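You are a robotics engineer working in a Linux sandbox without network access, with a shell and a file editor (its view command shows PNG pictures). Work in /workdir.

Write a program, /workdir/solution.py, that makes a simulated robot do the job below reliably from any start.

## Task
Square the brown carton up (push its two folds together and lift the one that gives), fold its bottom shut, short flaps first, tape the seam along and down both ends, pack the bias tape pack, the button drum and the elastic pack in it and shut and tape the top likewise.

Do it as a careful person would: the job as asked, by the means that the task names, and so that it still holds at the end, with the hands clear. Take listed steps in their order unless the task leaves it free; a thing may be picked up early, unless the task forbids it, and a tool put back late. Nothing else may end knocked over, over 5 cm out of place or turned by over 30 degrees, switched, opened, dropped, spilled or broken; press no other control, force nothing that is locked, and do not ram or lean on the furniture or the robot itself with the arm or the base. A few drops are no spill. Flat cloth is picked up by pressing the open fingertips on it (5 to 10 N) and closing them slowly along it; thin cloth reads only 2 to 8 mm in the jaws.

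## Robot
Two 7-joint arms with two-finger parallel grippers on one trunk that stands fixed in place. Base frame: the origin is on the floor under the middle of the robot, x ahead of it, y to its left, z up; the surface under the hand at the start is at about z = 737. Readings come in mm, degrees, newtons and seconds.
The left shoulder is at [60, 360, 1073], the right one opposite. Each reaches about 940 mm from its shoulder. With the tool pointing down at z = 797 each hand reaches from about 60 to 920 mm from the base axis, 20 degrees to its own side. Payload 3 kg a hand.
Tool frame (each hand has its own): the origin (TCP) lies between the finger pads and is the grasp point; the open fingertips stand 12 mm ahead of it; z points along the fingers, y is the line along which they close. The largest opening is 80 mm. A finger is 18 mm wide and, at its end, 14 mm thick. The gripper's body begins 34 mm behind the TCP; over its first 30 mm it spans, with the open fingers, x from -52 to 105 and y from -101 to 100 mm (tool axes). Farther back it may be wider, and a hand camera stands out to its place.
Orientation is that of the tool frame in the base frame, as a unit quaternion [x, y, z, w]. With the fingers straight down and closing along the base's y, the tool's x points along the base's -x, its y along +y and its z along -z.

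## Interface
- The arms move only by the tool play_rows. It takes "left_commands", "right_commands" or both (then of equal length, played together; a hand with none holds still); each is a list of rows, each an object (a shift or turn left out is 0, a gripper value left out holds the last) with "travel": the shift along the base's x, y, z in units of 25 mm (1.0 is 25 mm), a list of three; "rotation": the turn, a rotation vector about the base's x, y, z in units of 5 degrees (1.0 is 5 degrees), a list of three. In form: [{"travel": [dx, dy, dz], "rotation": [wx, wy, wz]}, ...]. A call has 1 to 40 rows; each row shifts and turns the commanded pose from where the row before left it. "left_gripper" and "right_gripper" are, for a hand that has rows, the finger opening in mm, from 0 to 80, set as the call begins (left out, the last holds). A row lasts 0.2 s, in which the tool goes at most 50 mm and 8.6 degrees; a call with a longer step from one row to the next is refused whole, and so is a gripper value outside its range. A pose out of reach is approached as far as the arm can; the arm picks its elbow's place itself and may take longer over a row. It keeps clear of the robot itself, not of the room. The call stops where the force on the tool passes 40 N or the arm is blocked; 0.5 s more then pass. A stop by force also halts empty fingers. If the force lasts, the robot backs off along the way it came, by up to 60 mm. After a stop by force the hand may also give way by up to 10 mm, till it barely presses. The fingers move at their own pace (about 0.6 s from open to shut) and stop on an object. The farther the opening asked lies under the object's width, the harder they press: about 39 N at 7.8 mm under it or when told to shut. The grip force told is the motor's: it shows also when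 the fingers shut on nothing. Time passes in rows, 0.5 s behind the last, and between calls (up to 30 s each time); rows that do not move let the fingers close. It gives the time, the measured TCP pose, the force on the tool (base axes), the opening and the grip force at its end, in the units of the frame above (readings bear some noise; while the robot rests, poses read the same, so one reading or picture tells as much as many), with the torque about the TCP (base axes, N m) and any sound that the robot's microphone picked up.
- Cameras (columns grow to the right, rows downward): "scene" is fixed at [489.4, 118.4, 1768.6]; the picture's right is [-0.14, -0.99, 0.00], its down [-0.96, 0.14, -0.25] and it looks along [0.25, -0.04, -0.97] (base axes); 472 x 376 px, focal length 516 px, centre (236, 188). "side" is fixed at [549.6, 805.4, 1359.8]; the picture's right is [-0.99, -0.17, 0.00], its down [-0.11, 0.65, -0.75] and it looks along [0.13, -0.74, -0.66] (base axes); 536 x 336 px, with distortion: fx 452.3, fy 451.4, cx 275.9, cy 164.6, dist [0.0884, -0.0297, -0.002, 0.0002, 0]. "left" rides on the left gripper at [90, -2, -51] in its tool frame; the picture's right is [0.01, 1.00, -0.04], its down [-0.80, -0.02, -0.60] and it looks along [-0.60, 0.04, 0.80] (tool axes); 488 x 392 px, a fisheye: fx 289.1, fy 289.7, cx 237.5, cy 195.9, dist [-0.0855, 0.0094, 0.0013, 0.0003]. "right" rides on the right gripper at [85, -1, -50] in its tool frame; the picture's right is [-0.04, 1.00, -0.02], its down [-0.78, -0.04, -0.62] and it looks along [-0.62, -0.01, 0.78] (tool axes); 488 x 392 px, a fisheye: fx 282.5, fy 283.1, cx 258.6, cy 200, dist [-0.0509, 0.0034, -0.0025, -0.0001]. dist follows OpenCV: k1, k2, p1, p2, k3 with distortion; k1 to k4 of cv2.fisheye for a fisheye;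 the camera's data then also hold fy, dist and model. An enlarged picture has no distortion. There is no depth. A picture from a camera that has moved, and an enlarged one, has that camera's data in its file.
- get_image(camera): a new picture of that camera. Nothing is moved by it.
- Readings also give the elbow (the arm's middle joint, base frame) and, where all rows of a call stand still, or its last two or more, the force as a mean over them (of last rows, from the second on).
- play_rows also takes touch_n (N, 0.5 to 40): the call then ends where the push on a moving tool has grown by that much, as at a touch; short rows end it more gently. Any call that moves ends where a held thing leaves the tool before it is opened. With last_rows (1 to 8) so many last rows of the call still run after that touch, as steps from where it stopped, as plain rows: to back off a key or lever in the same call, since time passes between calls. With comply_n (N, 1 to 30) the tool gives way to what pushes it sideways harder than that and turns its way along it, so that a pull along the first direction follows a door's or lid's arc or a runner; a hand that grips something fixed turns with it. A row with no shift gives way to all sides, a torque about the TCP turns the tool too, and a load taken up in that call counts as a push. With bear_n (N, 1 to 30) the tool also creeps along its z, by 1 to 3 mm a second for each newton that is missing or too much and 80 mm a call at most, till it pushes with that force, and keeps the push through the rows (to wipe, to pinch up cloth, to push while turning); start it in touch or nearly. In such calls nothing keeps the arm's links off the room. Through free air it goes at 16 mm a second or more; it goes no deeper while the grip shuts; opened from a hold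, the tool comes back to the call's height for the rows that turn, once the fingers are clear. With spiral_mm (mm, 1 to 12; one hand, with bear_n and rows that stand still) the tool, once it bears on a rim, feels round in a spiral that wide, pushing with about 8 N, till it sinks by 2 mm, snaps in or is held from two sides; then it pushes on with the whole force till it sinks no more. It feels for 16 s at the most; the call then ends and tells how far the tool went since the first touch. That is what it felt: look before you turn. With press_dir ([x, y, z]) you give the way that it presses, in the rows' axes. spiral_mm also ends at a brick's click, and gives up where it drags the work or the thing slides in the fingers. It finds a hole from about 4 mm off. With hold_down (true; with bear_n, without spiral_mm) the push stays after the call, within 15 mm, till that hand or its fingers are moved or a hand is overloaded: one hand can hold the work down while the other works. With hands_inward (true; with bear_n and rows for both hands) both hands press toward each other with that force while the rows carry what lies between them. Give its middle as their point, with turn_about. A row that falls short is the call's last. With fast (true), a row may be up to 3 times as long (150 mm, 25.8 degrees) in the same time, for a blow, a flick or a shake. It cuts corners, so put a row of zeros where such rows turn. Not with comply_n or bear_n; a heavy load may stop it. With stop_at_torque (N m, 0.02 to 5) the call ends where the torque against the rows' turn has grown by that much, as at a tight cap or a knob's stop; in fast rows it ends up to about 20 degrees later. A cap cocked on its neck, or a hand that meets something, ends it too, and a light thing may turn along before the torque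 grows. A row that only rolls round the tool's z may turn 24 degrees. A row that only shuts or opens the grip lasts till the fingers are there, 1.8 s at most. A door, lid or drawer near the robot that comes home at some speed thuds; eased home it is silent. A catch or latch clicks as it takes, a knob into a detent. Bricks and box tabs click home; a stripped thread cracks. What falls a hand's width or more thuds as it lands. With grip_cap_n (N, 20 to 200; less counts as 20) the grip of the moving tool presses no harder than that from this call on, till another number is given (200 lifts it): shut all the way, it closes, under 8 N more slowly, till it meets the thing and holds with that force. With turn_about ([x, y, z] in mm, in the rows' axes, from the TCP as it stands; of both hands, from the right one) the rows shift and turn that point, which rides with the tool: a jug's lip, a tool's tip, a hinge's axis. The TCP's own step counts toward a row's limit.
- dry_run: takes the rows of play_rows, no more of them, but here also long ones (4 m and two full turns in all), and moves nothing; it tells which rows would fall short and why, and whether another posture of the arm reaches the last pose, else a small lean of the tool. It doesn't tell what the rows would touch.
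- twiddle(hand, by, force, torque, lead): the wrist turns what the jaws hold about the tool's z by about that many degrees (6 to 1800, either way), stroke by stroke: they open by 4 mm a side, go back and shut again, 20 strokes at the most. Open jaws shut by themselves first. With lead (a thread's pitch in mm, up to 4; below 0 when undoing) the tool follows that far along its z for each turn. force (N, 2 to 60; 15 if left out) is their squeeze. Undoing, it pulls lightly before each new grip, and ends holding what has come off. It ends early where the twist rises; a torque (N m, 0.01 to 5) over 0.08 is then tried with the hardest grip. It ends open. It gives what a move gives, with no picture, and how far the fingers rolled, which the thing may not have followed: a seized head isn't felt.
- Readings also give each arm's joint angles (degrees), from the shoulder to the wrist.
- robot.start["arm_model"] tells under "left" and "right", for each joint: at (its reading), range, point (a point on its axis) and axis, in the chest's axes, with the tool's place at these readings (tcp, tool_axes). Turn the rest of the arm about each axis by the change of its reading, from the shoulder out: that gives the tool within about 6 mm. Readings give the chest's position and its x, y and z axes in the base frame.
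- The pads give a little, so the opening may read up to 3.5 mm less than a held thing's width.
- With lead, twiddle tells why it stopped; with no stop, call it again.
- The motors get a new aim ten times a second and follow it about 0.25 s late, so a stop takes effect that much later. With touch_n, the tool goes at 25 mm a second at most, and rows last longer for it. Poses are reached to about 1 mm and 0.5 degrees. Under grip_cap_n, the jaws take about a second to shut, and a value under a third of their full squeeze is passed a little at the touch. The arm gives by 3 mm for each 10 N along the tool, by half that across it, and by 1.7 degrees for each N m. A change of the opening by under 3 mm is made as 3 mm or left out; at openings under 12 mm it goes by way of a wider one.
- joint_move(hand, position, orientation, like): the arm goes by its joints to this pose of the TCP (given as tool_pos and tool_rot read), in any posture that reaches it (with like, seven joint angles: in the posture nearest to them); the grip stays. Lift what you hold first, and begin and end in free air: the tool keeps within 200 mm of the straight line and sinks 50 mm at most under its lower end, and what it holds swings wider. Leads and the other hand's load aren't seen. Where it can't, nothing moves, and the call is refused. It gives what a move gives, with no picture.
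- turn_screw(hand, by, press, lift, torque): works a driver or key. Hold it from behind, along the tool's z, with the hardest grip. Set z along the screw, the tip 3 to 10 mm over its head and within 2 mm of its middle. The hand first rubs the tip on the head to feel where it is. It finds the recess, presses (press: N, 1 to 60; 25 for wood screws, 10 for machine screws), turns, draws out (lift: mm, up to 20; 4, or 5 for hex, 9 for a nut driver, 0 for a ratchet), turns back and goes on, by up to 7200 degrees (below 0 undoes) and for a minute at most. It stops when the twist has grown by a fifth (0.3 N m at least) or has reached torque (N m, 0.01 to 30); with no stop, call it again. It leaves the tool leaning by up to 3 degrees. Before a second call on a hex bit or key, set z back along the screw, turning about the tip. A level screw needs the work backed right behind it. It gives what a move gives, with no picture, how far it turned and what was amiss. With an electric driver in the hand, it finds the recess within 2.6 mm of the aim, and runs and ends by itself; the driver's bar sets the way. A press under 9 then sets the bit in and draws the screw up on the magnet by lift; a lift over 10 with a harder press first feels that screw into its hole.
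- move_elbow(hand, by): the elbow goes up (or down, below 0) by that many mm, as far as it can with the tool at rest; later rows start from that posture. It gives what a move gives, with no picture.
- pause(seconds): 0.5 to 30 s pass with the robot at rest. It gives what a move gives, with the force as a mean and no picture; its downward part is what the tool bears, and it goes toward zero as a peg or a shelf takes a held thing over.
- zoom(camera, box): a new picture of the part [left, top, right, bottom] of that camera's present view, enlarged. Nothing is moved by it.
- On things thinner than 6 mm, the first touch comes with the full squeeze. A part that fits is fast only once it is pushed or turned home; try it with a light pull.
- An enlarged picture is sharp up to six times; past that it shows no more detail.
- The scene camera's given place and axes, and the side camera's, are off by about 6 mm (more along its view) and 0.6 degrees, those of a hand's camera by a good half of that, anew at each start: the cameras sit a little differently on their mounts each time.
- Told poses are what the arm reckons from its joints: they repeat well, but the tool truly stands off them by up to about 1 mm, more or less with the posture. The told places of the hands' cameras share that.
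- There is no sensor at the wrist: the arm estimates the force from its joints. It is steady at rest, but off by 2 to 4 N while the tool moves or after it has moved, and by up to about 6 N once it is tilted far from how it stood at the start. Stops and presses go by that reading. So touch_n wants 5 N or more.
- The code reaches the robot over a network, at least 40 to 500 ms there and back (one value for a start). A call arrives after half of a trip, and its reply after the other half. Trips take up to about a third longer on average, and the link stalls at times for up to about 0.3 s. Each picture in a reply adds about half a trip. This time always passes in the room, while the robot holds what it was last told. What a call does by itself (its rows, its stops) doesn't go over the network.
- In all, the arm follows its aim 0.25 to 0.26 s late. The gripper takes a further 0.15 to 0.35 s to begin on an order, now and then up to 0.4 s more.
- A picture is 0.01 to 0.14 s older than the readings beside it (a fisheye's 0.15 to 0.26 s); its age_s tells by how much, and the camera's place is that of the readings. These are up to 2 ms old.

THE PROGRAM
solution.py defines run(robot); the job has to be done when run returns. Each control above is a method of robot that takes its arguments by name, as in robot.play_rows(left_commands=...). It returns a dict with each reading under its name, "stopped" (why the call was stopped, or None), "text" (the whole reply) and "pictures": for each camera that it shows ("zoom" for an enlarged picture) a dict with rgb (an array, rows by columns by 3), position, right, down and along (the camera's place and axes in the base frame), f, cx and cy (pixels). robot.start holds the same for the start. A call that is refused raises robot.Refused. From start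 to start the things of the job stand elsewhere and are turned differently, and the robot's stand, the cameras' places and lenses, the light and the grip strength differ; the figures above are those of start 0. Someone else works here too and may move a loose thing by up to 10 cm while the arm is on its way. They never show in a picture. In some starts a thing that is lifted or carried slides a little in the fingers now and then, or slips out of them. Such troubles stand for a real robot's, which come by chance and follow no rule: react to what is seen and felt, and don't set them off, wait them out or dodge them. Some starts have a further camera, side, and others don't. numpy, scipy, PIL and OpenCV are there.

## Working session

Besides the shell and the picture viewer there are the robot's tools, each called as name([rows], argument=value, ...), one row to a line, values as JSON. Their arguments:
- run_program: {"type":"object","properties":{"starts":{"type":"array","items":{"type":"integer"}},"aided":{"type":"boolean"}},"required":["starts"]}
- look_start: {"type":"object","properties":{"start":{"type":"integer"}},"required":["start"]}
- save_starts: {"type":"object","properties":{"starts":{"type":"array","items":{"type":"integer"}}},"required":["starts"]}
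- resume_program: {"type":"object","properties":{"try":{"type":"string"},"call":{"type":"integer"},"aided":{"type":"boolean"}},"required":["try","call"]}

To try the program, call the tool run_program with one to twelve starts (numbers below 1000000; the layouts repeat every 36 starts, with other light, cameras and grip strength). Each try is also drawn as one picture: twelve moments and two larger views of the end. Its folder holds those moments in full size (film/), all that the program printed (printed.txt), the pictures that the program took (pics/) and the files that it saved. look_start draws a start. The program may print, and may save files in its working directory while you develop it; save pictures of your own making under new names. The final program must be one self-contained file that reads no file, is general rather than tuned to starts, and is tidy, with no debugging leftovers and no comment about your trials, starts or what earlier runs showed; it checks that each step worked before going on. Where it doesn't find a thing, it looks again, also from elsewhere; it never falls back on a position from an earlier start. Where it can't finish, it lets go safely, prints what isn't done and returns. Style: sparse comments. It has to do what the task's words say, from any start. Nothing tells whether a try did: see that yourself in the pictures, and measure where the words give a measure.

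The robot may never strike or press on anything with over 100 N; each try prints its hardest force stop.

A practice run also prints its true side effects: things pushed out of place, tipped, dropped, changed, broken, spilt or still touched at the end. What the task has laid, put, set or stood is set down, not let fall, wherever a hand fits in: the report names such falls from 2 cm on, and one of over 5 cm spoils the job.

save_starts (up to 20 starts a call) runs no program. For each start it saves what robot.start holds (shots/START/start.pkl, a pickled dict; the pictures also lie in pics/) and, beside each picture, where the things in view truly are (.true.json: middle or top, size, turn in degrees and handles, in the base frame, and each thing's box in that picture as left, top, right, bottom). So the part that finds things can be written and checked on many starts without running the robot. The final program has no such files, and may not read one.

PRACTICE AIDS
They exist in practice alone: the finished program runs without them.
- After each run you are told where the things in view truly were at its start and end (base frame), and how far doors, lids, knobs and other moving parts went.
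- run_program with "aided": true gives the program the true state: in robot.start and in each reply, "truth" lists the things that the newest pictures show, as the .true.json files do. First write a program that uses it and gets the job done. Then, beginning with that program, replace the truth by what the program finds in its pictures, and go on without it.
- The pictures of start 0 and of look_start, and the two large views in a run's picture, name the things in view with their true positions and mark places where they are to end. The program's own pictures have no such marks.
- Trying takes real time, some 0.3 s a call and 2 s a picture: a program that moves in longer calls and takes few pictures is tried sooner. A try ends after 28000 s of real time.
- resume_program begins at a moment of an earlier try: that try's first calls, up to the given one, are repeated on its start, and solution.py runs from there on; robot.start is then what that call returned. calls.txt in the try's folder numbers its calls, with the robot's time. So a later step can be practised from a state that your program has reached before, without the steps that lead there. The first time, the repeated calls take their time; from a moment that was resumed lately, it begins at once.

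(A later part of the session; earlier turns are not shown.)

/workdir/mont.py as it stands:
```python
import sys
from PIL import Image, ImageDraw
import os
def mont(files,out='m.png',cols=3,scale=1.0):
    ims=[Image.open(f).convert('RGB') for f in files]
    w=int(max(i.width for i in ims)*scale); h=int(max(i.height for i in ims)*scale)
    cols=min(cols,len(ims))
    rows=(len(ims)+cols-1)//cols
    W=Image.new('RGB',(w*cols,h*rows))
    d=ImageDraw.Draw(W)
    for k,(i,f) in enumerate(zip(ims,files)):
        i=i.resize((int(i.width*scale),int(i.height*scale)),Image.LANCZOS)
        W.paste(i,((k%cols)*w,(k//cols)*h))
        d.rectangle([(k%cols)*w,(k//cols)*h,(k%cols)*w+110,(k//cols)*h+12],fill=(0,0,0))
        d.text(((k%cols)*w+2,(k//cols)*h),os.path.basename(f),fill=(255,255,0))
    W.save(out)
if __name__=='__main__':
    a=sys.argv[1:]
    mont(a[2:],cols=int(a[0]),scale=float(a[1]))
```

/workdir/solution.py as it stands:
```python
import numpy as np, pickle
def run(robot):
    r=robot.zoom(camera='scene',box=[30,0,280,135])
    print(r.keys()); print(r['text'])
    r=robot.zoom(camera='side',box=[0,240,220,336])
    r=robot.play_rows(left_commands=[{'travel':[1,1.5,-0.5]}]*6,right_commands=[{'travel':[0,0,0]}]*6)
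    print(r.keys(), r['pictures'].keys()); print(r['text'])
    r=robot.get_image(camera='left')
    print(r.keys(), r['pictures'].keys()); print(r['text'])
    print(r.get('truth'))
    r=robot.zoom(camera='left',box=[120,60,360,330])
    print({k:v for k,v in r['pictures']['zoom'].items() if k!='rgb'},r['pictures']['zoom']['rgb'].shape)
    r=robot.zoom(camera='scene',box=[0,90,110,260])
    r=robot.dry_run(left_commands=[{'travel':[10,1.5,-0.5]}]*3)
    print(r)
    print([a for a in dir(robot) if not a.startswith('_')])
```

View /workdir/m.png

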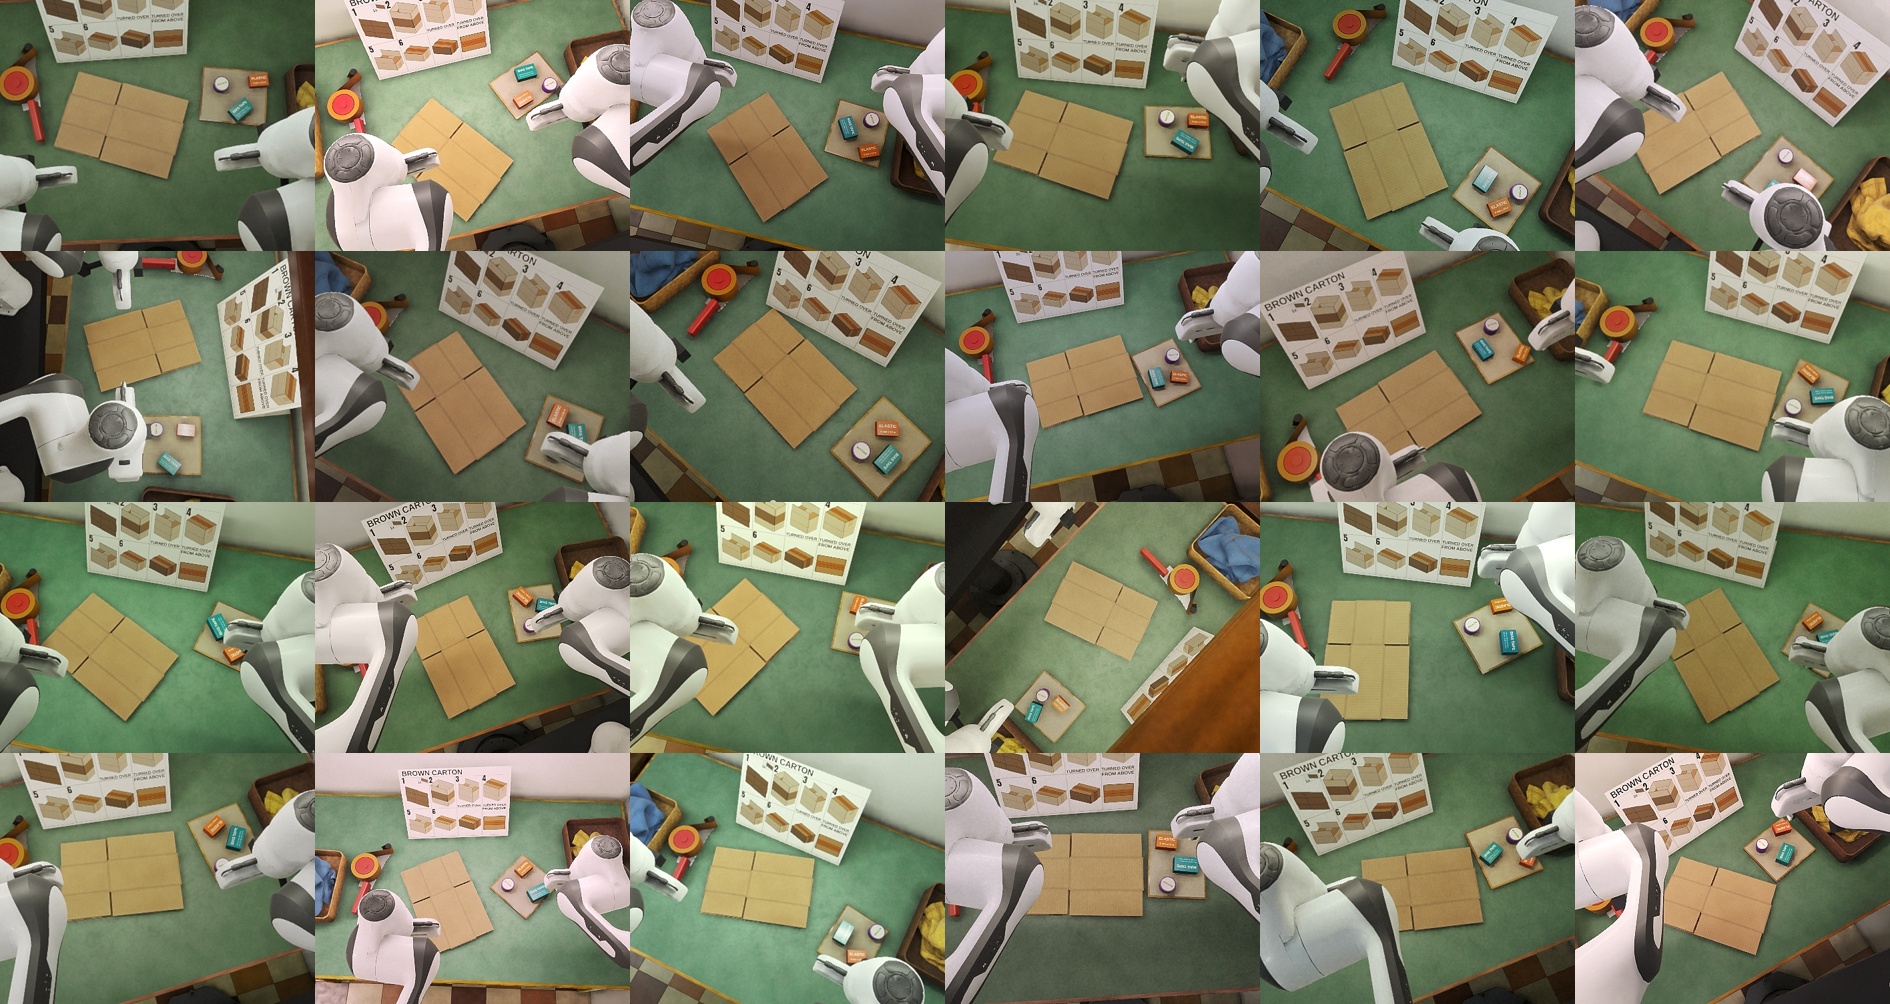

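```bash
cd /workdir; mkdir -p exp; cat > lib.py <<'E'
import numpy as np, cv2, json
from scipy.spatial.transform import Rotation as Rot
np.set_printoptions(precision=1,suppress=True,linewidth=200)
HANDS=('left','right')
X,Y,Z=np.eye(3)
def V(*a): return np.array(a,float)
def unit(v): v=np.asarray(v,float); return v/np.linalg.norm(v)
def rot(axis,deg): return Rot.from_rotvec(unit(axis)*np.radians(deg)).as_matrix()
DOWN=np.diag([-1.,1,-1])
def down(yaw): return rot(Z,yaw)@DOWN
def rv(R): return np.degrees(Rot.from_matrix(R).as_rotvec())
def frame(z,y):
    z=unit(z); y=unit(np.asarray(y,float)-z*np.dot(y,z)); return np.column_stack([np.cross(y,z),y,z])
class Bot:
    def __init__(s,robot):
        s.r=robot; s.last=robot.start; s.T={}; s.cmd={}
        if 'left_tool_pos' not in s.last: s.last=robot.pause(seconds=0.5)
        s.take(s.last); s.sync()
    def take(s,r):
        if 'left_tool_pos' in r: s.last=r
        s.fresh=set()
        for t in r.get('truth') or []: s.T[t['name']]=t; s.fresh.add(t['name'])
        return r
    def sync(s,hands=HANDS):
        for h in hands: s.cmd[h]=(s.pos(h),s.R(h))
    def pos(s,h): return np.array(s.last[h+'_tool_pos'],float)
    def R(s,h): return Rot.from_quat(s.last[h+'_tool_rot']).as_matrix()
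    def F(s,h): return np.array(s.last[h+'_wrist_force'],float)
    def M(s,h): return np.array(s.last[h+'_ft_torque'],float)
    def q(s,h): return np.array(s.last[h+'_joint angles'],float)
    def w(s,h): return s.last[h+'_grip_width']
    def go(s,left=None,right=None,step=40,turn=8,lg=None,rg=None,still=0,**kw):
        paths={}
        for h,p in (('left',left),('right',right)):
            if p is None:
                if (lg if h=='left' else rg) is not None: p=[s.cmd[h]]
                else: continue
            if isinstance(p,tuple): p=[p]
            paths[h]=list(p)
        n=max(len(p) for p in paths.values())
        rows={h:[] for h in paths}; cur={h:s.cmd[h] for h in paths}
        for i in range(n):
            d={}
            for h,p in paths.items():
                P,R=p[min(i,len(p)-1)]
                P=cur[h][0] if P is None else np.asarray(P,float); R=cur[h][1] if R is None else R
                d[h]=(P-cur[h][0],rv(R@cur[h][1].T)); cur[h]=(P,R)
            k=max(1,int(np.ceil(max(max(np.linalg.norm(a)/step,np.linalg.norm(b)/turn) for a,b in d.values())-1e-6)))
            for h,(a,b) in d.items():
                rows[h]+=[{'travel':(a/k/25).tolist(),'rotation':(b/k/5).tolist()}]*k
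        for h in rows: rows[h]+=[{'travel':[0,0,0]}]*still
        N=len(next(iter(rows.values())))
        for i in range(0,N,40):
            a={h+'_commands':rows[h][i:i+40] for h in rows}
            if i==0:
                if lg is not None: a['left_gripper']=lg
                if rg is not None: a['right_gripper']=rg
            r=s.take(s.r.play_rows(**a,**kw))
            extra=[l for l in r['text'].split('\n') if not l.startswith(('left_','right_','time_s','chest','left joints','right joints'))]
            if extra: print('   >>',' | '.join(extra))
            if r['stopped']:
                s.sync(paths); return r['stopped']
        s.cmd.update(cur)
        return None
    def mv(s,h,P=None,R=None,g=None,**kw):
        k={h:P if isinstance(P,list) else (P,R)}
        if g is not None: k[h[0]+'g']=g
        return s.go(**k,**kw)
    def by(s,h,d,**kw): return s.mv(h,s.cmd[h][0]+np.asarray(d,float),**kw)
    def jm(s,h,P,R,like=None):
        k={} if like is None else {'like':[float(x) for x in like]}
        r=s.take(s.r.joint_move(hand=h,position=[float(x) for x in P],orientation=Rot.from_matrix(R).as_quat().tolist(),**k)); s.sync([h]); return r['stopped']
    def pause(s,t): s.take(s.r.pause(seconds=t))
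    def pic(s,c): return s.take(s.r.get_image(camera=c))['pictures'][c]
    def zoom(s,c,box): return s.take(s.r.zoom(camera=c,box=[int(x) for x in box]))['pictures']['zoom']
    def st(s,tag=''):
        o=[]
        for n in ('right wall','left bottom flap','right bottom flap','front bottom flap','back bottom flap','left top flap','right top flap','front top flap','back top flap'):
            t=s.T.get('brown carton '+n)
            o.append(''.join(w[0] for w in n.split()[:2])+'='+('%d'%t['now'] if 'brown carton '+n in s.fresh else '?'))
        c=s.T.get('brown carton',{}); i=s.T.get('brown carton inside',{})
        print('%s t=%.0f L'%(tag,s.last['time_s']),s.pos('left'),s.F('left'),'R',s.pos('right'),s.F('right'),' '.join(o),c.get('centre'),c.get('yaw'),c.get('tilt'))
def project(cam,P):
    d=np.asarray(P,float)-cam['position']; x,y,z=d@V(*cam['right']),d@V(*cam['down']),d@V(*cam['along'])
    return np.stack([cam['cx']+cam['f']*x/z,cam['cy']+cam['f']*y/z],-1)
CAM0={'scene':{"position": [489.4, 118.4, 1768.6], "right": [-0.141, -0.99, 0.0], "down": [-0.958, 0.1365, -0.2522], "along": [0.2496, -0.0356, -0.9677], "f": 516.5, "cx": 236.0, "cy": 188.0,'w':472,'h':376},
'side':{"position": [549.6, 805.4, 1359.8], "right": [-0.9851, -0.172, 0.0], "down": [-0.1132, 0.6484, -0.7529], "along": [0.1295, -0.7416, -0.6582], "f": 452.3, "cx": 275.9, "cy": 164.6,'w':536,'h':336}}
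def zat(b,c,P,r=200):
    cam=CAM0[c]; u,v=project(cam,P); k=r*cam['f']/np.linalg.norm(V(*P)-cam['position'])
    return b.zoom(c,[max(0,u-k),max(0,v-k),min(cam['w'],u+k),min(cam['h'],v+k)])
E
cat > mk.sh <<'E'
#!/bin/bash
cat lib.py "$@" > solution.py; python3 -m py_compile solution.py; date
E
chmod +x mk.sh
cat > exp/e1.py <<'E'
def run(robot):
    b=Bot(robot)
    a=np.radians(-92.3); ux=V(np.cos(a),np.sin(a),0); uy=np.cross(Z,ux)
    c=V(676,270,737)
    R=down(-2.3)
    # look at hands
    b.go(left=(V(520,250,900),down(0)),right=(V(500,-100,950),down(90)),lg=0,rg=80)
    zat(b,'side',b.pos('left')+V(0,0,50),130)
    b.mv('right',V(500,20,920),rot(X,50)@down(90)); b.pic('right')
    b.mv('left',V(520,300,900),down(90),g=80); b.pic('right')
    b.mv('left',g=0,still=3); b.pic('right')
    b.mv('right',V(560,-50,900),R,g=0)
    b.go(left=(c-ux*135+Z*60,R),right=(c+ux*285+Z*60,R))
    b.st('above')
    print(b.by('left',[0,0,-60],step=4,touch_n=6)); b.st('touch'); print(b.last['text'])
    b.by('left',[0,0,0],still=2); b.st('zero')
    b.by('left',[0,0,-2],still=2); b.st('-2')
    b.by('left',[0,0,0],still=2); b.st('zero')
    b.by('left',[0,0,0],still=2); b.st('zero')
    b.by('left',[0,0,2],still=2); b.st('+2')
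    b.by('left',[0,0,2],still=2); b.st('+2')
    b.by('left',[0,0,5],still=2); b.st('+5'); b.sync()
    b.go(left=(c-ux*135+Z*13.5,R),right=(c+ux*285+Z*14,R)); b.st('low')
    b.mv('left',c-ux*125+Z*13.5); b.st('low')
    print(b.by('right',-ux*25,step=2,touch_n=10)); b.st('push')
    zat(b,'side',c+ux*75,250)
    p0=b.pos('right')
    for th in (4,7,10,15,20,30,45):
        t=np.radians(th); t0=np.radians(2)
        b.mv('right',p0+ux*150*(np.cos(t)-np.cos(t0))+Z*150*(np.sin(t)-np.sin(t0)),step=4); b.st('th%d'%th)
    zat(b,'side',c+ux*75,250)
    b.pic('right'); b.pic('left')
E
./mk.sh exp/e1.py
```

```text
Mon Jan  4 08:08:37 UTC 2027
```

run_program(starts=[0], aided=true)

```text
start 0: the program ran to its end; ended at 44 s after 32 calls; force stops 0; side effects: post carton is still touched; post carton right is still touched; post carton back is still touched; post carton left is still touched; picture: runs/004_start0/film.png
truly, at the start (base frame, mm): brown carton middle [676.0, 270.0, 739.0], turned -92.0 degrees; bias tape pack middle [707.0, -217.0, 765.0], turned -46.0 degrees; brown carton inside top [631.0, 272.0, 816.0], turned -92.0 degrees; button drum middle [677.0, -121.0, 766.0], turned -99.0 degrees; elastic pack middle [766.0, -140.0, 764.0], turned 176.0 degrees; brown carton left bottom flap middle [592.0, 309.0, 745.0], turned to 0.0 degrees (shut 90.0, open 0.0); brown carton front bottom flap middle [587.0, 274.0, 739.0], turned to 0.0 degrees (shut 90.0, open 0.0); brown carton left wall middle [677.0, 305.0, 745.0], turned to 2.0 degrees (shut 90.0, open 0.0); brown carton back bottom flap middle [581.0, 124.0, 748.0], turned to 0.0 degrees (shut 90.0, open 0.0); brown carton right bottom flap middle [583.0, 89.0, 741.0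], turned to -0.0 degrees (shut 90.0, open 0.0); brown carton back wall middle [669.0, 120.0, 748.0], turned to 178.0 degrees (shut 90.0, open 0.0); brown carton left top flap middle [762.0, 301.0, 745.0], turned to 0.0 degrees (shut 90.0, open 0.0); brown carton front top flap middle [765.0, 266.0, 739.0], turned to 0.0 degrees (shut 90.0, open 0.0); order board middle [725.0, -175.0, 743.0], turned -99.0 degrees; brown carton right wall middle [668.0, 85.0, 741.0], turned to 2.0 degrees (shut 90.0, open 0.0); small yellow t-shirt middle [645.0, -415.0, 790.0], its own corners (two of the hem, then the upper outer ends) [[634.0, -493.0, 760.0], [640.0, -421.0, 760.0], [752.0, -387.0, 760.0], [559.0, -453.0, 760.0]], the middle of its top edge [685.0, -337.0, 764.0], 20% lying open
truly, at the end (base frame, mm): brown carton middle [677.0, 290.0, 759.0], turned -92.0 degrees; bias tape pack middle [707.0, -217.0, 765.0], turned -46.0 degrees; brown carton inside top [633.0, 305.0, 834.0], turned -92.0 degrees; button drum middle [677.0, -121.0, 766.0], turned -99.0 degrees; elastic pack middle [766.0, -140.0, 764.0], turned 176.0 degrees; brown carton left wall middle [678.0, 332.0, 776.0], turned to 16.2 degrees (shut 90.0, open 0.0); brown carton right wall middle [672.0, 114.0, 812.0], turned to 16.2 degrees (shut 90.0, open 0.0); brown carton left top flap middle [763.0, 330.0, 776.0], turned to 0.0 degrees (shut 90.0, open 0.0); brown carton left bottom flap middle [593.0, 334.0, 776.0], turned to 0.0 degrees (shut 90.0, open 0.0); brown carton right top flap middle [757.0, 112.0, 812.0], turned to -0.0 degrees (shut 90.0, open 0.0); brown carton back wall middle [673.0, 156.0, 830.0], turned to 163.8 degrees (shut 90.0, open 0.0); brown carton right bottom flap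 middle [587.0, 116.0, 812.0], turned to -0.0 degrees (shut 90.0, open 0.0); brown carton front top flap middle [766.0, 287.0, 759.0], turned to 0.0 degrees (shut 90.0, open 0.0); brown carton front bottom flap middle [588.0, 292.0, 759.0], turned to 0.0 degrees (shut 90.0, open 0.0); brown carton back top flap middle [762.0, 154.0, 830.0], turned to 0.0 degrees (shut 90.0, open 0.0); brown carton back bottom flap middle [584.0, 159.0, 830.0], turned to 0.0 degrees (shut 90.0, open 0.0)
truly, parts that move: brown carton left bottom flap turns from 90 (shut) to 0 (open) degrees: 0 at the start, 0 to 0 on the way, 0 at the end; brown carton front bottom flap turns from 90 (shut) to 0 (open) degrees: 0 at the start, 0 to 0 on the way, 0 at the end; brown carton left wall turns from 90 (shut) to 0 (open) degrees: 2 at the start, 2 to 16.2 on the way, 16.2 at the end; brown carton back bottom flap turns from 90 (shut) to 0 (open) degrees: 0 at the start, 0 to 0 on the way, 0 at the end; brown carton right bottom flap turns from 90 (shut) to 0 (open) degrees: -0 at the start, -0 to -0 on the way, -0 at the end; brown carton back wall turns from 90 (shut) to 0 (open) degrees: 178 at the start, 163.8 to 178 on the way, 163.8 at the end; brown carton left top flap turns from 90 (shut) to 0 (open) degrees: 0 at the start, 0 to 0 on the way, 0 at the end; brown carton front top flap turns from 90 (shut) to 0 (open) degrees: 0 at the start, 0 to 0 on the way, 0 at the end
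=0 rb=0 fb=0 bb=0 lt=0 rt=? ft=0 bt=0 [676.0, 270.0, 739.0] -92.0 0
+2 t=26 L [681.9 405.3 749.4] [0.8 1.6 3.6] R [663.8 -16.6 797.1] [ 1.8 -0.1 -0.7] rw=2 lb=0 rb=0 fb=0 bb=0 lt=0 rt=? ft=0 bt=0 [676.0, 270.0, 739.0] -92.0 0
+2 t=27 L [682.1 405.  751.7] [1.1 1.2 0.4] R [663.8 -16.6 797.1] [ 1.8 -0.1 -0.7] rw=2 lb=0 rb=0 fb=0 bb=0 lt=0 rt=? ft=0 bt=0 [676.0, 270.0, 739.0] -92.0 0
+5 t=28 L [681.9 405.1 756.4] [0.9 1.7 0.9] R [663.8 -16.6 797.1] [ 1.8 -0.1 -0.7] rw=2 lb=0 rb=0 fb=0 bb=0 lt=0 rt=? ft=0 bt=0 [676.0, 270.0, 739.0] -92.0 0
low t=29 L [681.4 405.1 750.1] [ 0.6 -0.3  2.3] R [664.5 -14.5 751. ] [ 1.   0.4 -0.9] rw=2 lb=0 rb=0 fb=0 bb=0 lt=0 rt=? ft=0 bt=0 [676.0, 270.0, 739.0] -92.0 0
low t=30 L [681.1 395.2 750.4] [1.6 1.2 1.8] R [664.2 -14.5 750.9] [ 1.1  0.2 -1.2] rw=2 lb=0 rb=0 fb=0 bb=0 lt=0 rt=? ft=0 bt=0 [676.0, 270.0, 739.0] -92.0 0
   >> stopped in row 13 (right hand): the force on the tool changed by as much as was asked; the commanded pose now lies on the row's line, as far along as the tool got
stopped in row 13 (right hand): the force on the tool changed by as much as was asked; the commanded pose now lies on the row's line, as far along as the tool got
push t=33 L [680.5 399.3 751. ] [0.  0.5 1.1] R [666.1   3.3 751. ] [ 2.4 -3.4 -1.3] rw=2 lb=0 rb=0 fb=0 bb=0 lt=0 rt=? ft=0 bt=0 [676.0, 276.0, 739.0] -92.0 0
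th4 t=34 L [680.6 398.9 750.8] [-0.1  0.5  0.6] R [665.3   2.7 755.5] [ 1.6 -1.8 -1.9] rw=2 lb=0 rb=0 fb=0 bb=0 lt=0 rt=? ft=0 bt=0 [675.0, 276.0, 740.0] -92.0 1
th7 t=35 L [680.6 399.2 750.9] [-0.1  1.   0.6] R [665.8   3.5 764.1] [ 0.3 -2.1 -3. ] rw=2 lb=0 rb=0 fb=0 bb=0 lt=0 rt=? ft=0 bt=0 [676.0, 276.0, 743.0] -92.0 2
th10 t=36 L [680.6 399.5 750.9] [0.  1.9 0.6] R [666.    4.2 771. ] [ 0.5 -3.  -2.1] rw=2 lb=0 rb=0 fb=0 bb=0 lt=0 rt=? ft=0 bt=0 [676.0, 276.0, 745.0] -92.0 3
th15 t=38 L [680.8 400.6 750.7] [-0.1  3.8  0.3] R [665.6   7.  784.3] [ 1.7 -4.3 -3. ] rw=2 lb=0 rb=0 fb=0 bb=0 lt=0 rt=? ft=0 bt=0 [675.0, 278.0, 749.0] -92.0 5
th20 t=39 L [680.8 401.7 750.8] [-1.4  6.5  1.2] R [666.1   9.8 795.8] [ 1.7 -6.7 -2. ] rw=2 lb=0 rb=0 fb=0 bb=0 lt=0 rt=? ft=0 bt=0 [676.0, 280.0, 752.0] -92.0 7
th30 t=41 L [680.7 404.9 750.9] [ 0.1 11.3 -0.3] R [667.8  17.7 820.4] [  0.8 -14.5  -0.4] rw=2 lb=0 rb=0 fb=0 bb=0 lt=0 rt=? ft=0 bt=0 [676.0, 284.0, 759.0] -92.0 11
th45 t=44 L [680.6 409.9 750.6] [ 1.6 19.6 -0.9] R [670.9  36.1 852.8] [  1.1 -23.7   3.5] rw=15 lb=0 rb=0 fb=0 bb=0 lt=0 rt=? ft=0 bt=0 [677.0, 290.0, 759.0] -92.0 11
```

```bash
cd /workdir; cat > last.sh <<'E'
#!/bin/bash
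d=$(ls -d runs/* | tail -1); echo $d; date
cut -c1-${W:-260} $d/printed.txt | tail -${N:-80}
f=$(ls $d/pics/*.png 2>/dev/null | grep -v /000_)
[ -n "$f" ] && python3 mont.py ${1:-4} ${2:-0.9} $f
E
chmod +x last.sh; ./last.sh
```

```text
runs/004_start0
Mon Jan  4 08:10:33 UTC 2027
above t=17 L [681.8 405.6 797.3] [1.2 1.  3.5] R [663.9 -16.7 796.9] [ 1.5 -0.2 -0.9] rw=2 lb=0 rb=0 fb=0 bb=0 lt=0 rt=? ft=0 bt=0 [676.0, 270.0, 739.0] -92.0 0
   >> stopped in row 14 (left hand): the force on the tool changed by as much as was asked; the commanded pose now lies on the row's line, as far along as the tool got
stopped in row 14 (left hand): the force on the tool changed by as much as was asked; the commanded pose now lies on the row's line, as far along as the tool got
touch t=20 L [681.9 405.3 749.4] [0.5 1.9 4. ] R [663.8 -16.6 797.1] [ 1.8  0.  -0.7] rw=2 lb=0 rb=0 fb=0 bb=0 lt=0 rt=? ft=0 bt=0 [676.0, 270.0, 739.0] -92.0 0
time_s: 20.1
left_tool_pos: [681.9, 405.3, 749.4]
left_tool_rot: [0.02, 1.0, 0.0, -0.002]
left_wrist_force: [0.5, 1.9, 4.0]
left_ft_torque: [-0.11, -0.02, 0.03]
left_grip_width: 0.0
left_gripper_force: 30.5
left_joint angles: [-12.7, 43.0, 8.3, 107.6, -11.2, 30.3, 0.8]
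left_elbow: [330.9, 408.9, 1248.0]
right_tool_pos: [663.8, -16.6, 797.1]
right_tool_rot: [0.021, 1.0, 0.002, -0.001]
right_wrist_force: [1.8, 0.0, -0.7]
right_ft_torque: [-0.07, 0.06, 0.01]
right_grip_width: 0.0
right_gripper_force: 30.3
right_joint angles: [42.6, 47.9, -15.3, 90.5, 16.7, 43.9, 22.5]
right_elbow: [286.0, -181.3, 1226.1]
left joints allow a turn about the tool's z of: [240.0, -160.0]
chest position: [-0.0, -0.1, 1073.0]
chest axes: [[1.0, 0.0, 0.0], [0.0, 1.0, 0.0], [0.0, 0.0, 1.0]]
stopped in row 14 (left hand): the force on the tool changed by as much as was asked; the commanded pose now lies on the row's line, as far along as the tool got
zero t=21 L [681.9 405.3 749.4] [0.7 1.7 3.7] R [663.8 -16.6 797.1] [ 1.8 -0.1 -0.7] rw=2 lb=0 rb=0 fb=0 bb=0 lt=0 rt=? ft=0 bt=0 [676.0, 270.0, 739.0] -92.0 0
-2 t=22 L [681.9 405.3 749.4] [-1.2  1.6  7.8] R [663.7 -16.6 797.1] [ 1.8 -0.1 -0.7] rw=2 lb=0 rb=0 fb=0 bb=0 lt=0 rt=? ft=0 bt=0 [676.0, 270.0, 739.0] -92.0 0
zero t=24 L [681.9 405.3 749.4] [-1.1  1.6  7.7] R [663.7 -16.6 797.2] [ 1.8  0.  -0.7] rw=2 lb=0 rb=0 fb=0 bb=0 lt=0 rt=? ft=0 bt=0 [676.0, 270.0, 739.0] -92.0 0
zero t=25 L [681.9 405.3 749.4] [-1.   1.6  7.6] R [663.7 -16.6 797.2] [ 1.8 -0.1 -0.7] rw=2 lb=0 rb=0 fb=0 bb=0 lt=0 rt=? ft=0 bt=0 [676.0, 270.0, 739.0] -92.0 0
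+2 t=26 L [681.9 405.3 749.4] [0.8 1.6 3.6] R [663.8 -16.6 797.1] [ 1.8 -0.1 -0.7] rw=2 lb=0 rb=0 fb=0 bb=0 lt=0 rt=? ft=0 bt=0 [676.0, 270.0, 739.0] -92.0 0
+2 t=27 L [682.1 405.  751.7] [1.1 1.2 0.4] R [663.8 -16.6 797.1] [ 1.8 -0.1 -0.7] rw=2 lb=0 rb=0 fb=0 bb=0 lt=0 rt=? ft=0 bt=0 [676.0, 270.0, 739.0] -92.0 0
+5 t=28 L [681.9 405.1 756.4] [0.9 1.7 0.9] R [663.8 -16.6 797.1] [ 1.8 -0.1 -0.7] rw=2 lb=0 rb=0 fb=0 bb=0 lt=0 rt=? ft=0 bt=0 [676.0, 270.0, 739.0] -92.0 0
low t=29 L [681.4 405.1 750.1] [ 0.6 -0.3  2.3] R [664.5 -14.5 751. ] [ 1.   0.4 -0.9] rw=2 lb=0 rb=0 fb=0 bb=0 lt=0 rt=? ft=0 bt=0 [676.0, 270.0, 739.0] -92.0 0
low t=30 L [681.1 395.2 750.4] [1.6 1.2 1.8] R [664.2 -14.5 750.9] [ 1.1  0.2 -1.2] rw=2 lb=0 rb=0 fb=0 bb=0 lt=0 rt=? ft=0 bt=0 [676.0, 270.0, 739.0] -92.0 0
   >> stopped in row 13 (right hand): the force on the tool changed by as much as was asked; the commanded pose now lies on the row's line, as far along as the tool got
stopped in row 13 (right hand): the force on the tool changed by as much as was asked; the commanded pose now lies on the row's line, as far along as the tool got
push t=33 L [680.5 399.3 751. ] [0.  0.5 1.1] R [666.1   3.3 751. ] [ 2.4 -3.4 -1.3] rw=2 lb=0 rb=0 fb=0 bb=0 lt=0 rt=? ft=0 bt=0 [676.0, 276.0, 739.0] -92.0 0
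th4 t=34 L [680.6 398.9 750.8] [-0.1  0.5  0.6] R [665.3   2.7 755.5] [ 1.6 -1.8 -1.9] rw=2 lb=0 rb=0 fb=0 bb=0 lt=0 rt=? ft=0 bt=0 [675.0, 276.0, 740.0] -92.0 1
th7 t=35 L [680.6 399.2 750.9] [-0.1  1.   0.6] R [665.8   3.5 764.1] [ 0.3 -2.1 -3. ] rw=2 lb=0 rb=0 fb=0 bb=0 lt=0 rt=? ft=0 bt=0 [676.0, 276.0, 743.0] -92.0 2
th10 t=36 L [680.6 399.5 750.9] [0.  1.9 0.6] R [666.    4.2 771. ] [ 0.5 -3.  -2.1] rw=2 lb=0 rb=0 fb=0 bb=0 lt=0 rt=? ft=0 bt=0 [676.0, 276.0, 745.0] -92.0 3
th15 t=38 L [680.8 400.6 750.7] [-0.1  3.8  0.3] R [665.6   7.  784.3] [ 1.7 -4.3 -3. ] rw=2 lb=0 rb=0 fb=0 bb=0 lt=0 rt=? ft=0 bt=0 [675.0, 278.0, 749.0] -92.0 5
th20 t=39 L [680.8 401.7 750.8] [-1.4  6.5  1.2] R [666.1   9.8 795.8] [ 1.7 -6.7 -2. ] rw=2 lb=0 rb=0 fb=0 bb=0 lt=0 rt=? ft=0 bt=0 [676.0, 280.0, 752.0] -92.0 7
th30 t=41 L [680.7 404.9 750.9] [ 0.1 11.3 -0.3] R [667.8  17.7 820.4] [  0.8 -14.5  -0.4] rw=2 lb=0 rb=0 fb=0 bb=0 lt=0 rt=? ft=0 bt=0 [676.0, 284.0, 759.0] -92.0 11
th45 t=44 L [680.6 409.9 750.6] [ 1.6 19.6 -0.9] R [670.9  36.1 852.8] [  1.1 -23.7   3.5] rw=15 lb=0 rb=0 fb=0 bb=0 lt=0 rt=? ft=0 bt=0 [677.0, 290.0, 759.0] -92.0 11
```

View /workdir/m.png

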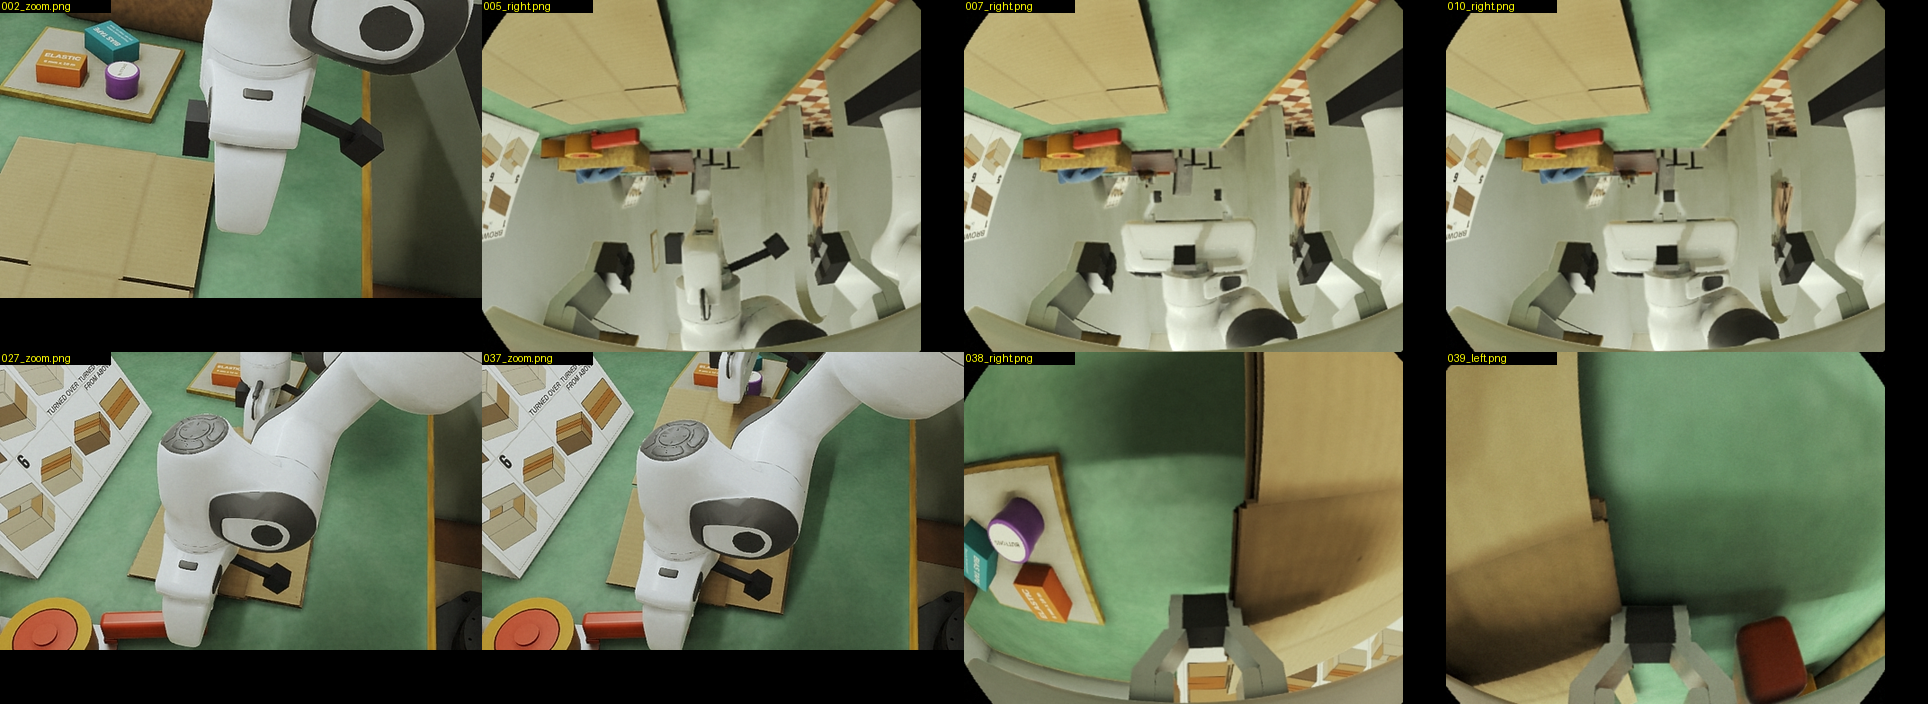

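```bash
cd /workdir; tail -5 runs/004_start0/calls.txt; cat >> lib.py <<'E'
import builtins, time
_log=open('log.txt','w')
def print(*a):
    builtins.print(*a,file=_log,flush=True)
HC={'left':(V(90,-2,-51),unit([0.01,1,-0.04]),unit([-0.8,-0.02,-0.6]),unit([-0.6,0.04,0.8]),289.1,237.5,195.9),'right':(V(85,-1,-50),unit([-0.04,1,-0.02]),unit([-0.78,-0.04,-0.62]),unit([-0.62,-0.01,0.78]),282.5,258.6,200)}
def hzoom(b,h,P,r):
    p,ri,do,al,f,cx,cy=HC[h]; d=b.R(h).T@(np.asarray(P,float)-b.pos(h))-p
    x,y,z=d@ri,d@do,d@al; th=np.arctan2(np.hypot(x,y),z); k=f*th*(1-.07*th*th)/max(np.hypot(x,y),1e-6)
    u,v=cx+k*x,cy+k*y; k=f*np.arctan(r/np.linalg.norm(d))
    try: return b.zoom(h,[max(0,u-k),max(0,v-k),min(488,u+k),min(392,v+k)])
    except Exception as e: print('zoom fail',e)
def campose(h,eye,target,up):
    p,ri,do,al=HC[h][:4]
    A=frame(al,do); B=frame(np.asarray(target,float)-eye,up); R=B@A.T
    return np.asarray(eye,float)-R@p,R
def blind(b):
    pass
E
cat > last.sh <<'E'
#!/bin/bash
d=${D:-$(ls -d runs/* | tail -1)}; echo $d; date
cat $d/log.txt $d/printed.txt 2>/dev/null | sed 's/; the commanded pose now lies.*//; s/the force on the tool changed by as much as was asked/touch/' | cut -c1-${W:-230} | tail -${N:-80}
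f=$(ls $d/pics/*.png 2>/dev/null | grep -v /000_)
[ -n "$f" ] && python3 mont.py ${1:-4} ${2:-0.9} $f
E
cat > exp/e2.py <<'E'
def run(robot):
    b=Bot(robot); t0=time.time()
    a=np.radians(-92.3); ux=V(np.cos(a),np.sin(a),0); uy=np.cross(Z,ux)
    c=V(676,270,737)
    P=V(520,330,900)
    b.go(left=(P,down(0)),right=(V(500,-100,950),down(90)),lg=0,rg=80)
    b.mv('right',*campose('right',P+V(0,-450,40),P+V(0,0,40),Z)); hzoom(b,'right',P+Z*50,130); hzoom(b,'right',P+Z*15,45)
    b.mv('left',P,down(90),g=80); hzoom(b,'right',P+Z*50,130)
    b.mv('left',g=0,still=3); hzoom(b,'right',P+Z*15,45)
    # gun
    g=V(816,498,766)
    b.go(right=(V(560,-50,900),down(87.7)),left=(V(700,450,1000),down(0)),lg=80,rg=0)
    b.mv('left',*campose('left',V(700,480,1060),V(790,490,737),X)); hzoom(b,'left',g,170)
    zat(b,'scene',V(930,500,766),60)
    RL=rot(X,-20)@down(-92.3); RR=down(87.7)
    b.mv('left',V(650,400,900),RL,g=0)
    b.go(left=(c-ux*125+Z*60,RL),right=(c+ux*285+Z*60,RR))
    b.st('above')
    print('real',time.time()-t0)
    # shift the carton to clear the gun
    b.mv('left',c+Z*40,down(-92.3)); b.mv('left',c+Z*20,step=5); b.st('press'); b.by('left',-uy*130,step=15); b.by('left',Z*60)
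    b.pic('scene');b.st('dragged'); c=V(*b.T['brown carton']['centre'][:2],737)
    b.go(left=(c-ux*125+Z*60,RL),right=(c+ux*278+Z*60,RR))
    b.go(left=(c-ux*125+Z*16,RL),right=(c+ux*278+Z*14,RR)); b.st('low')
    for d in (270,262,254,246,238,230):
        b.mv('right',c+ux*d+Z*(14+(270-d)*0.1),step=3); b.st('push%d'%d)
        if b.T['brown carton right wall']['now']>6: break
    for th in (20,30,45,60,75):
        t=np.radians(th)
        b.mv('right',c+ux*(119+150*np.cos(t))+Z*(8+150*np.sin(t)),step=8); b.st('th%d'%th)
    zat(b,'side',c+ux*75,250)
    for th in (65,55,45,35,25):
        t=np.radians(th)
        b.mv('right',c+ux*(119+150*np.cos(t))+Z*(8+150*np.sin(t)),step=8); b.st('th%d'%th)
    b.by('right',ux*40); b.st('rel'); print('real',time.time()-t0); b.pause(20); b.st('20s'); print('real',time.time()-t0)
    zat(b,'side',c+ux*75,250)
E
./mk.sh exp/e2.py
```

```text
28 41.1 s play_rows
29 43.7 s play_rows
30 43.8 s zoom
31 43.9 s get_image
32 44.0 s get_image
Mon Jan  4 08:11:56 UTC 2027
```

run_program(starts=[0], aided=true)

```text
start 0: the program ran to its end; ended at 76 s after 41 calls; force stops 1, the hardest at 40 N; side effects: post carton left is still touched; picture: runs/005_start0/film.png
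truly, at the start (base frame, mm): brown carton middle [676.0, 270.0, 739.0], turned -92.0 degrees; bias tape pack middle [707.0, -217.0, 765.0], turned -46.0 degrees; brown carton inside top [631.0, 272.0, 816.0], turned -92.0 degrees; button drum middle [677.0, -121.0, 766.0], turned -99.0 degrees; elastic pack middle [766.0, -140.0, 764.0], turned 176.0 degrees; brown carton left bottom flap middle [592.0, 309.0, 745.0], turned to 0.0 degrees (shut 90.0, open 0.0); brown carton front bottom flap middle [587.0, 274.0, 739.0], turned to 0.0 degrees (shut 90.0, open 0.0); brown carton left wall middle [677.0, 305.0, 745.0], turned to 2.0 degrees (shut 90.0, open 0.0); brown carton back bottom flap middle [581.0, 124.0, 748.0], turned to 0.0 degrees (shut 90.0, open 0.0); brown carton right bottom flap middle [583.0, 89.0, 741.0], turned to -0.0 degrees (shut 90.0, open 0.0); brown carton back wall middle [669.0, 120.0, 748.0], turned to 178.0 degrees (shut 90.0, open 0.0); brown carton left top flap middle [762.0, 301.0, 745.0], turned to 0.0 degrees (shut 90.0, open 0.0); brown carton front top flap middle [765.0, 266.0, 739.0], turned to 0.0 degrees (shut 90.0, open 0.0); order board middle [725.0, -175.0, 743.0], turned -99.0 degrees; brown carton right wall middle [668.0, 85.0, 741.0], turned to 2.0 degrees (shut 90.0, open 0.0); small yellow t-shirt middle [645.0, -415.0, 790.0], its own corners (two of the hem, then the upper outer ends) [[634.0, -493.0, 760.0], [640.0, -421.0, 760.0], [752.0, -387.0, 760.0], [559.0, -453.0, 760.0]], the middle of its top edge [685.0, -337.0, 764.0], 20% lying open
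truly, at the end (base frame, mm): brown carton middle [554.0, 314.0, 739.0], turned -79.0 degrees; bias tape pack middle [707.0, -217.0, 765.0], turned -46.0 degrees; brown carton inside top [510.0, 305.0, 816.0], turned -79.0 degrees; button drum middle [677.0, -121.0, 766.0], turned -99.0 degrees; elastic pack middle [766.0, -140.0, 764.0], turned 176.0 degrees; brown carton left wall middle [547.0, 348.0, 745.0], turned to 2.0 degrees (shut 90.0, open 0.0); brown carton left top flap middle [630.0, 365.0, 745.0], turned to 0.0 degrees (shut 90.0, open 0.0); brown carton front top flap middle [641.0, 331.0, 739.0], turned to 0.0 degrees (shut 90.0, open 0.0); brown carton left bottom flap middle [463.0, 332.0, 745.0], turned to 0.0 degrees (shut 90.0, open 0.0); brown carton front bottom flap middle [466.0, 297.0, 739.0], turned to 0.2 degrees (shut 90.0, open 0.0); brown carton right bottom flap middle [506.0, 116.0, 742.0], turned to 0.7 degrees (shut 90.0, open 0.0); brown carton right wall middle [589.0, 132.0, 742.0], turned to 2.0 degrees (shut 90.0, open 0.0); brown carton back bottom flap middle [495.0, 150.0, 748.0], turned to -0.4 degrees (shut 90.0, open 0.0); brown carton back wall middle [583.0, 167.0, 748.0], turned to 178.0 degrees (shut 90.0, open 0.0); brown carton right top flap middle [673.0, 149.0, 741.0], turned to -0.1 degrees (shut 90.0, open 0.0); brown carton back top flap middle [670.0, 184.0, 748.0], turned to 0.1 degrees (shut 90.0, open 0.0)
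truly, parts that move: brown carton left bottom flap turns from 90 (shut) to 0 (open) degrees: 0 at the start, 0 to 0 on the way, 0 at the end; brown carton front bottom flap turns from 90 (shut) to 0 (open) degrees: 0 at the start, 0 to 0.2 on the way, 0.2 at the end; brown carton left wall turns from 90 (shut) to 0 (open) degrees: 2 at the start, 2 to 2 on the way, 2 at the end; brown carton back bottom flap turns from 90 (shut) to 0 (open) degrees: 0 at the start, -0.5 to 0 on the way, -0.4 at the end; brown carton right bottom flap turns from 90 (shut) to 0 (open) degrees: -0 at the start, -0.1 to 0.7 on the way, 0.7 at the end; brown carton back wall turns from 90 (shut) to 0 (open) degrees: 178 at the start, 178 to 178 on the way, 178 at the end; brown carton left top flap turns from 90 (shut) to 0 (open) degrees: 0 at the start, 0 to 0 on the way, 0 at the end; brown carton front top flap turns from 90 (shut) to 0 (open) degrees: 0 at the start, 0 to 0 on the way, 0 at the end
```

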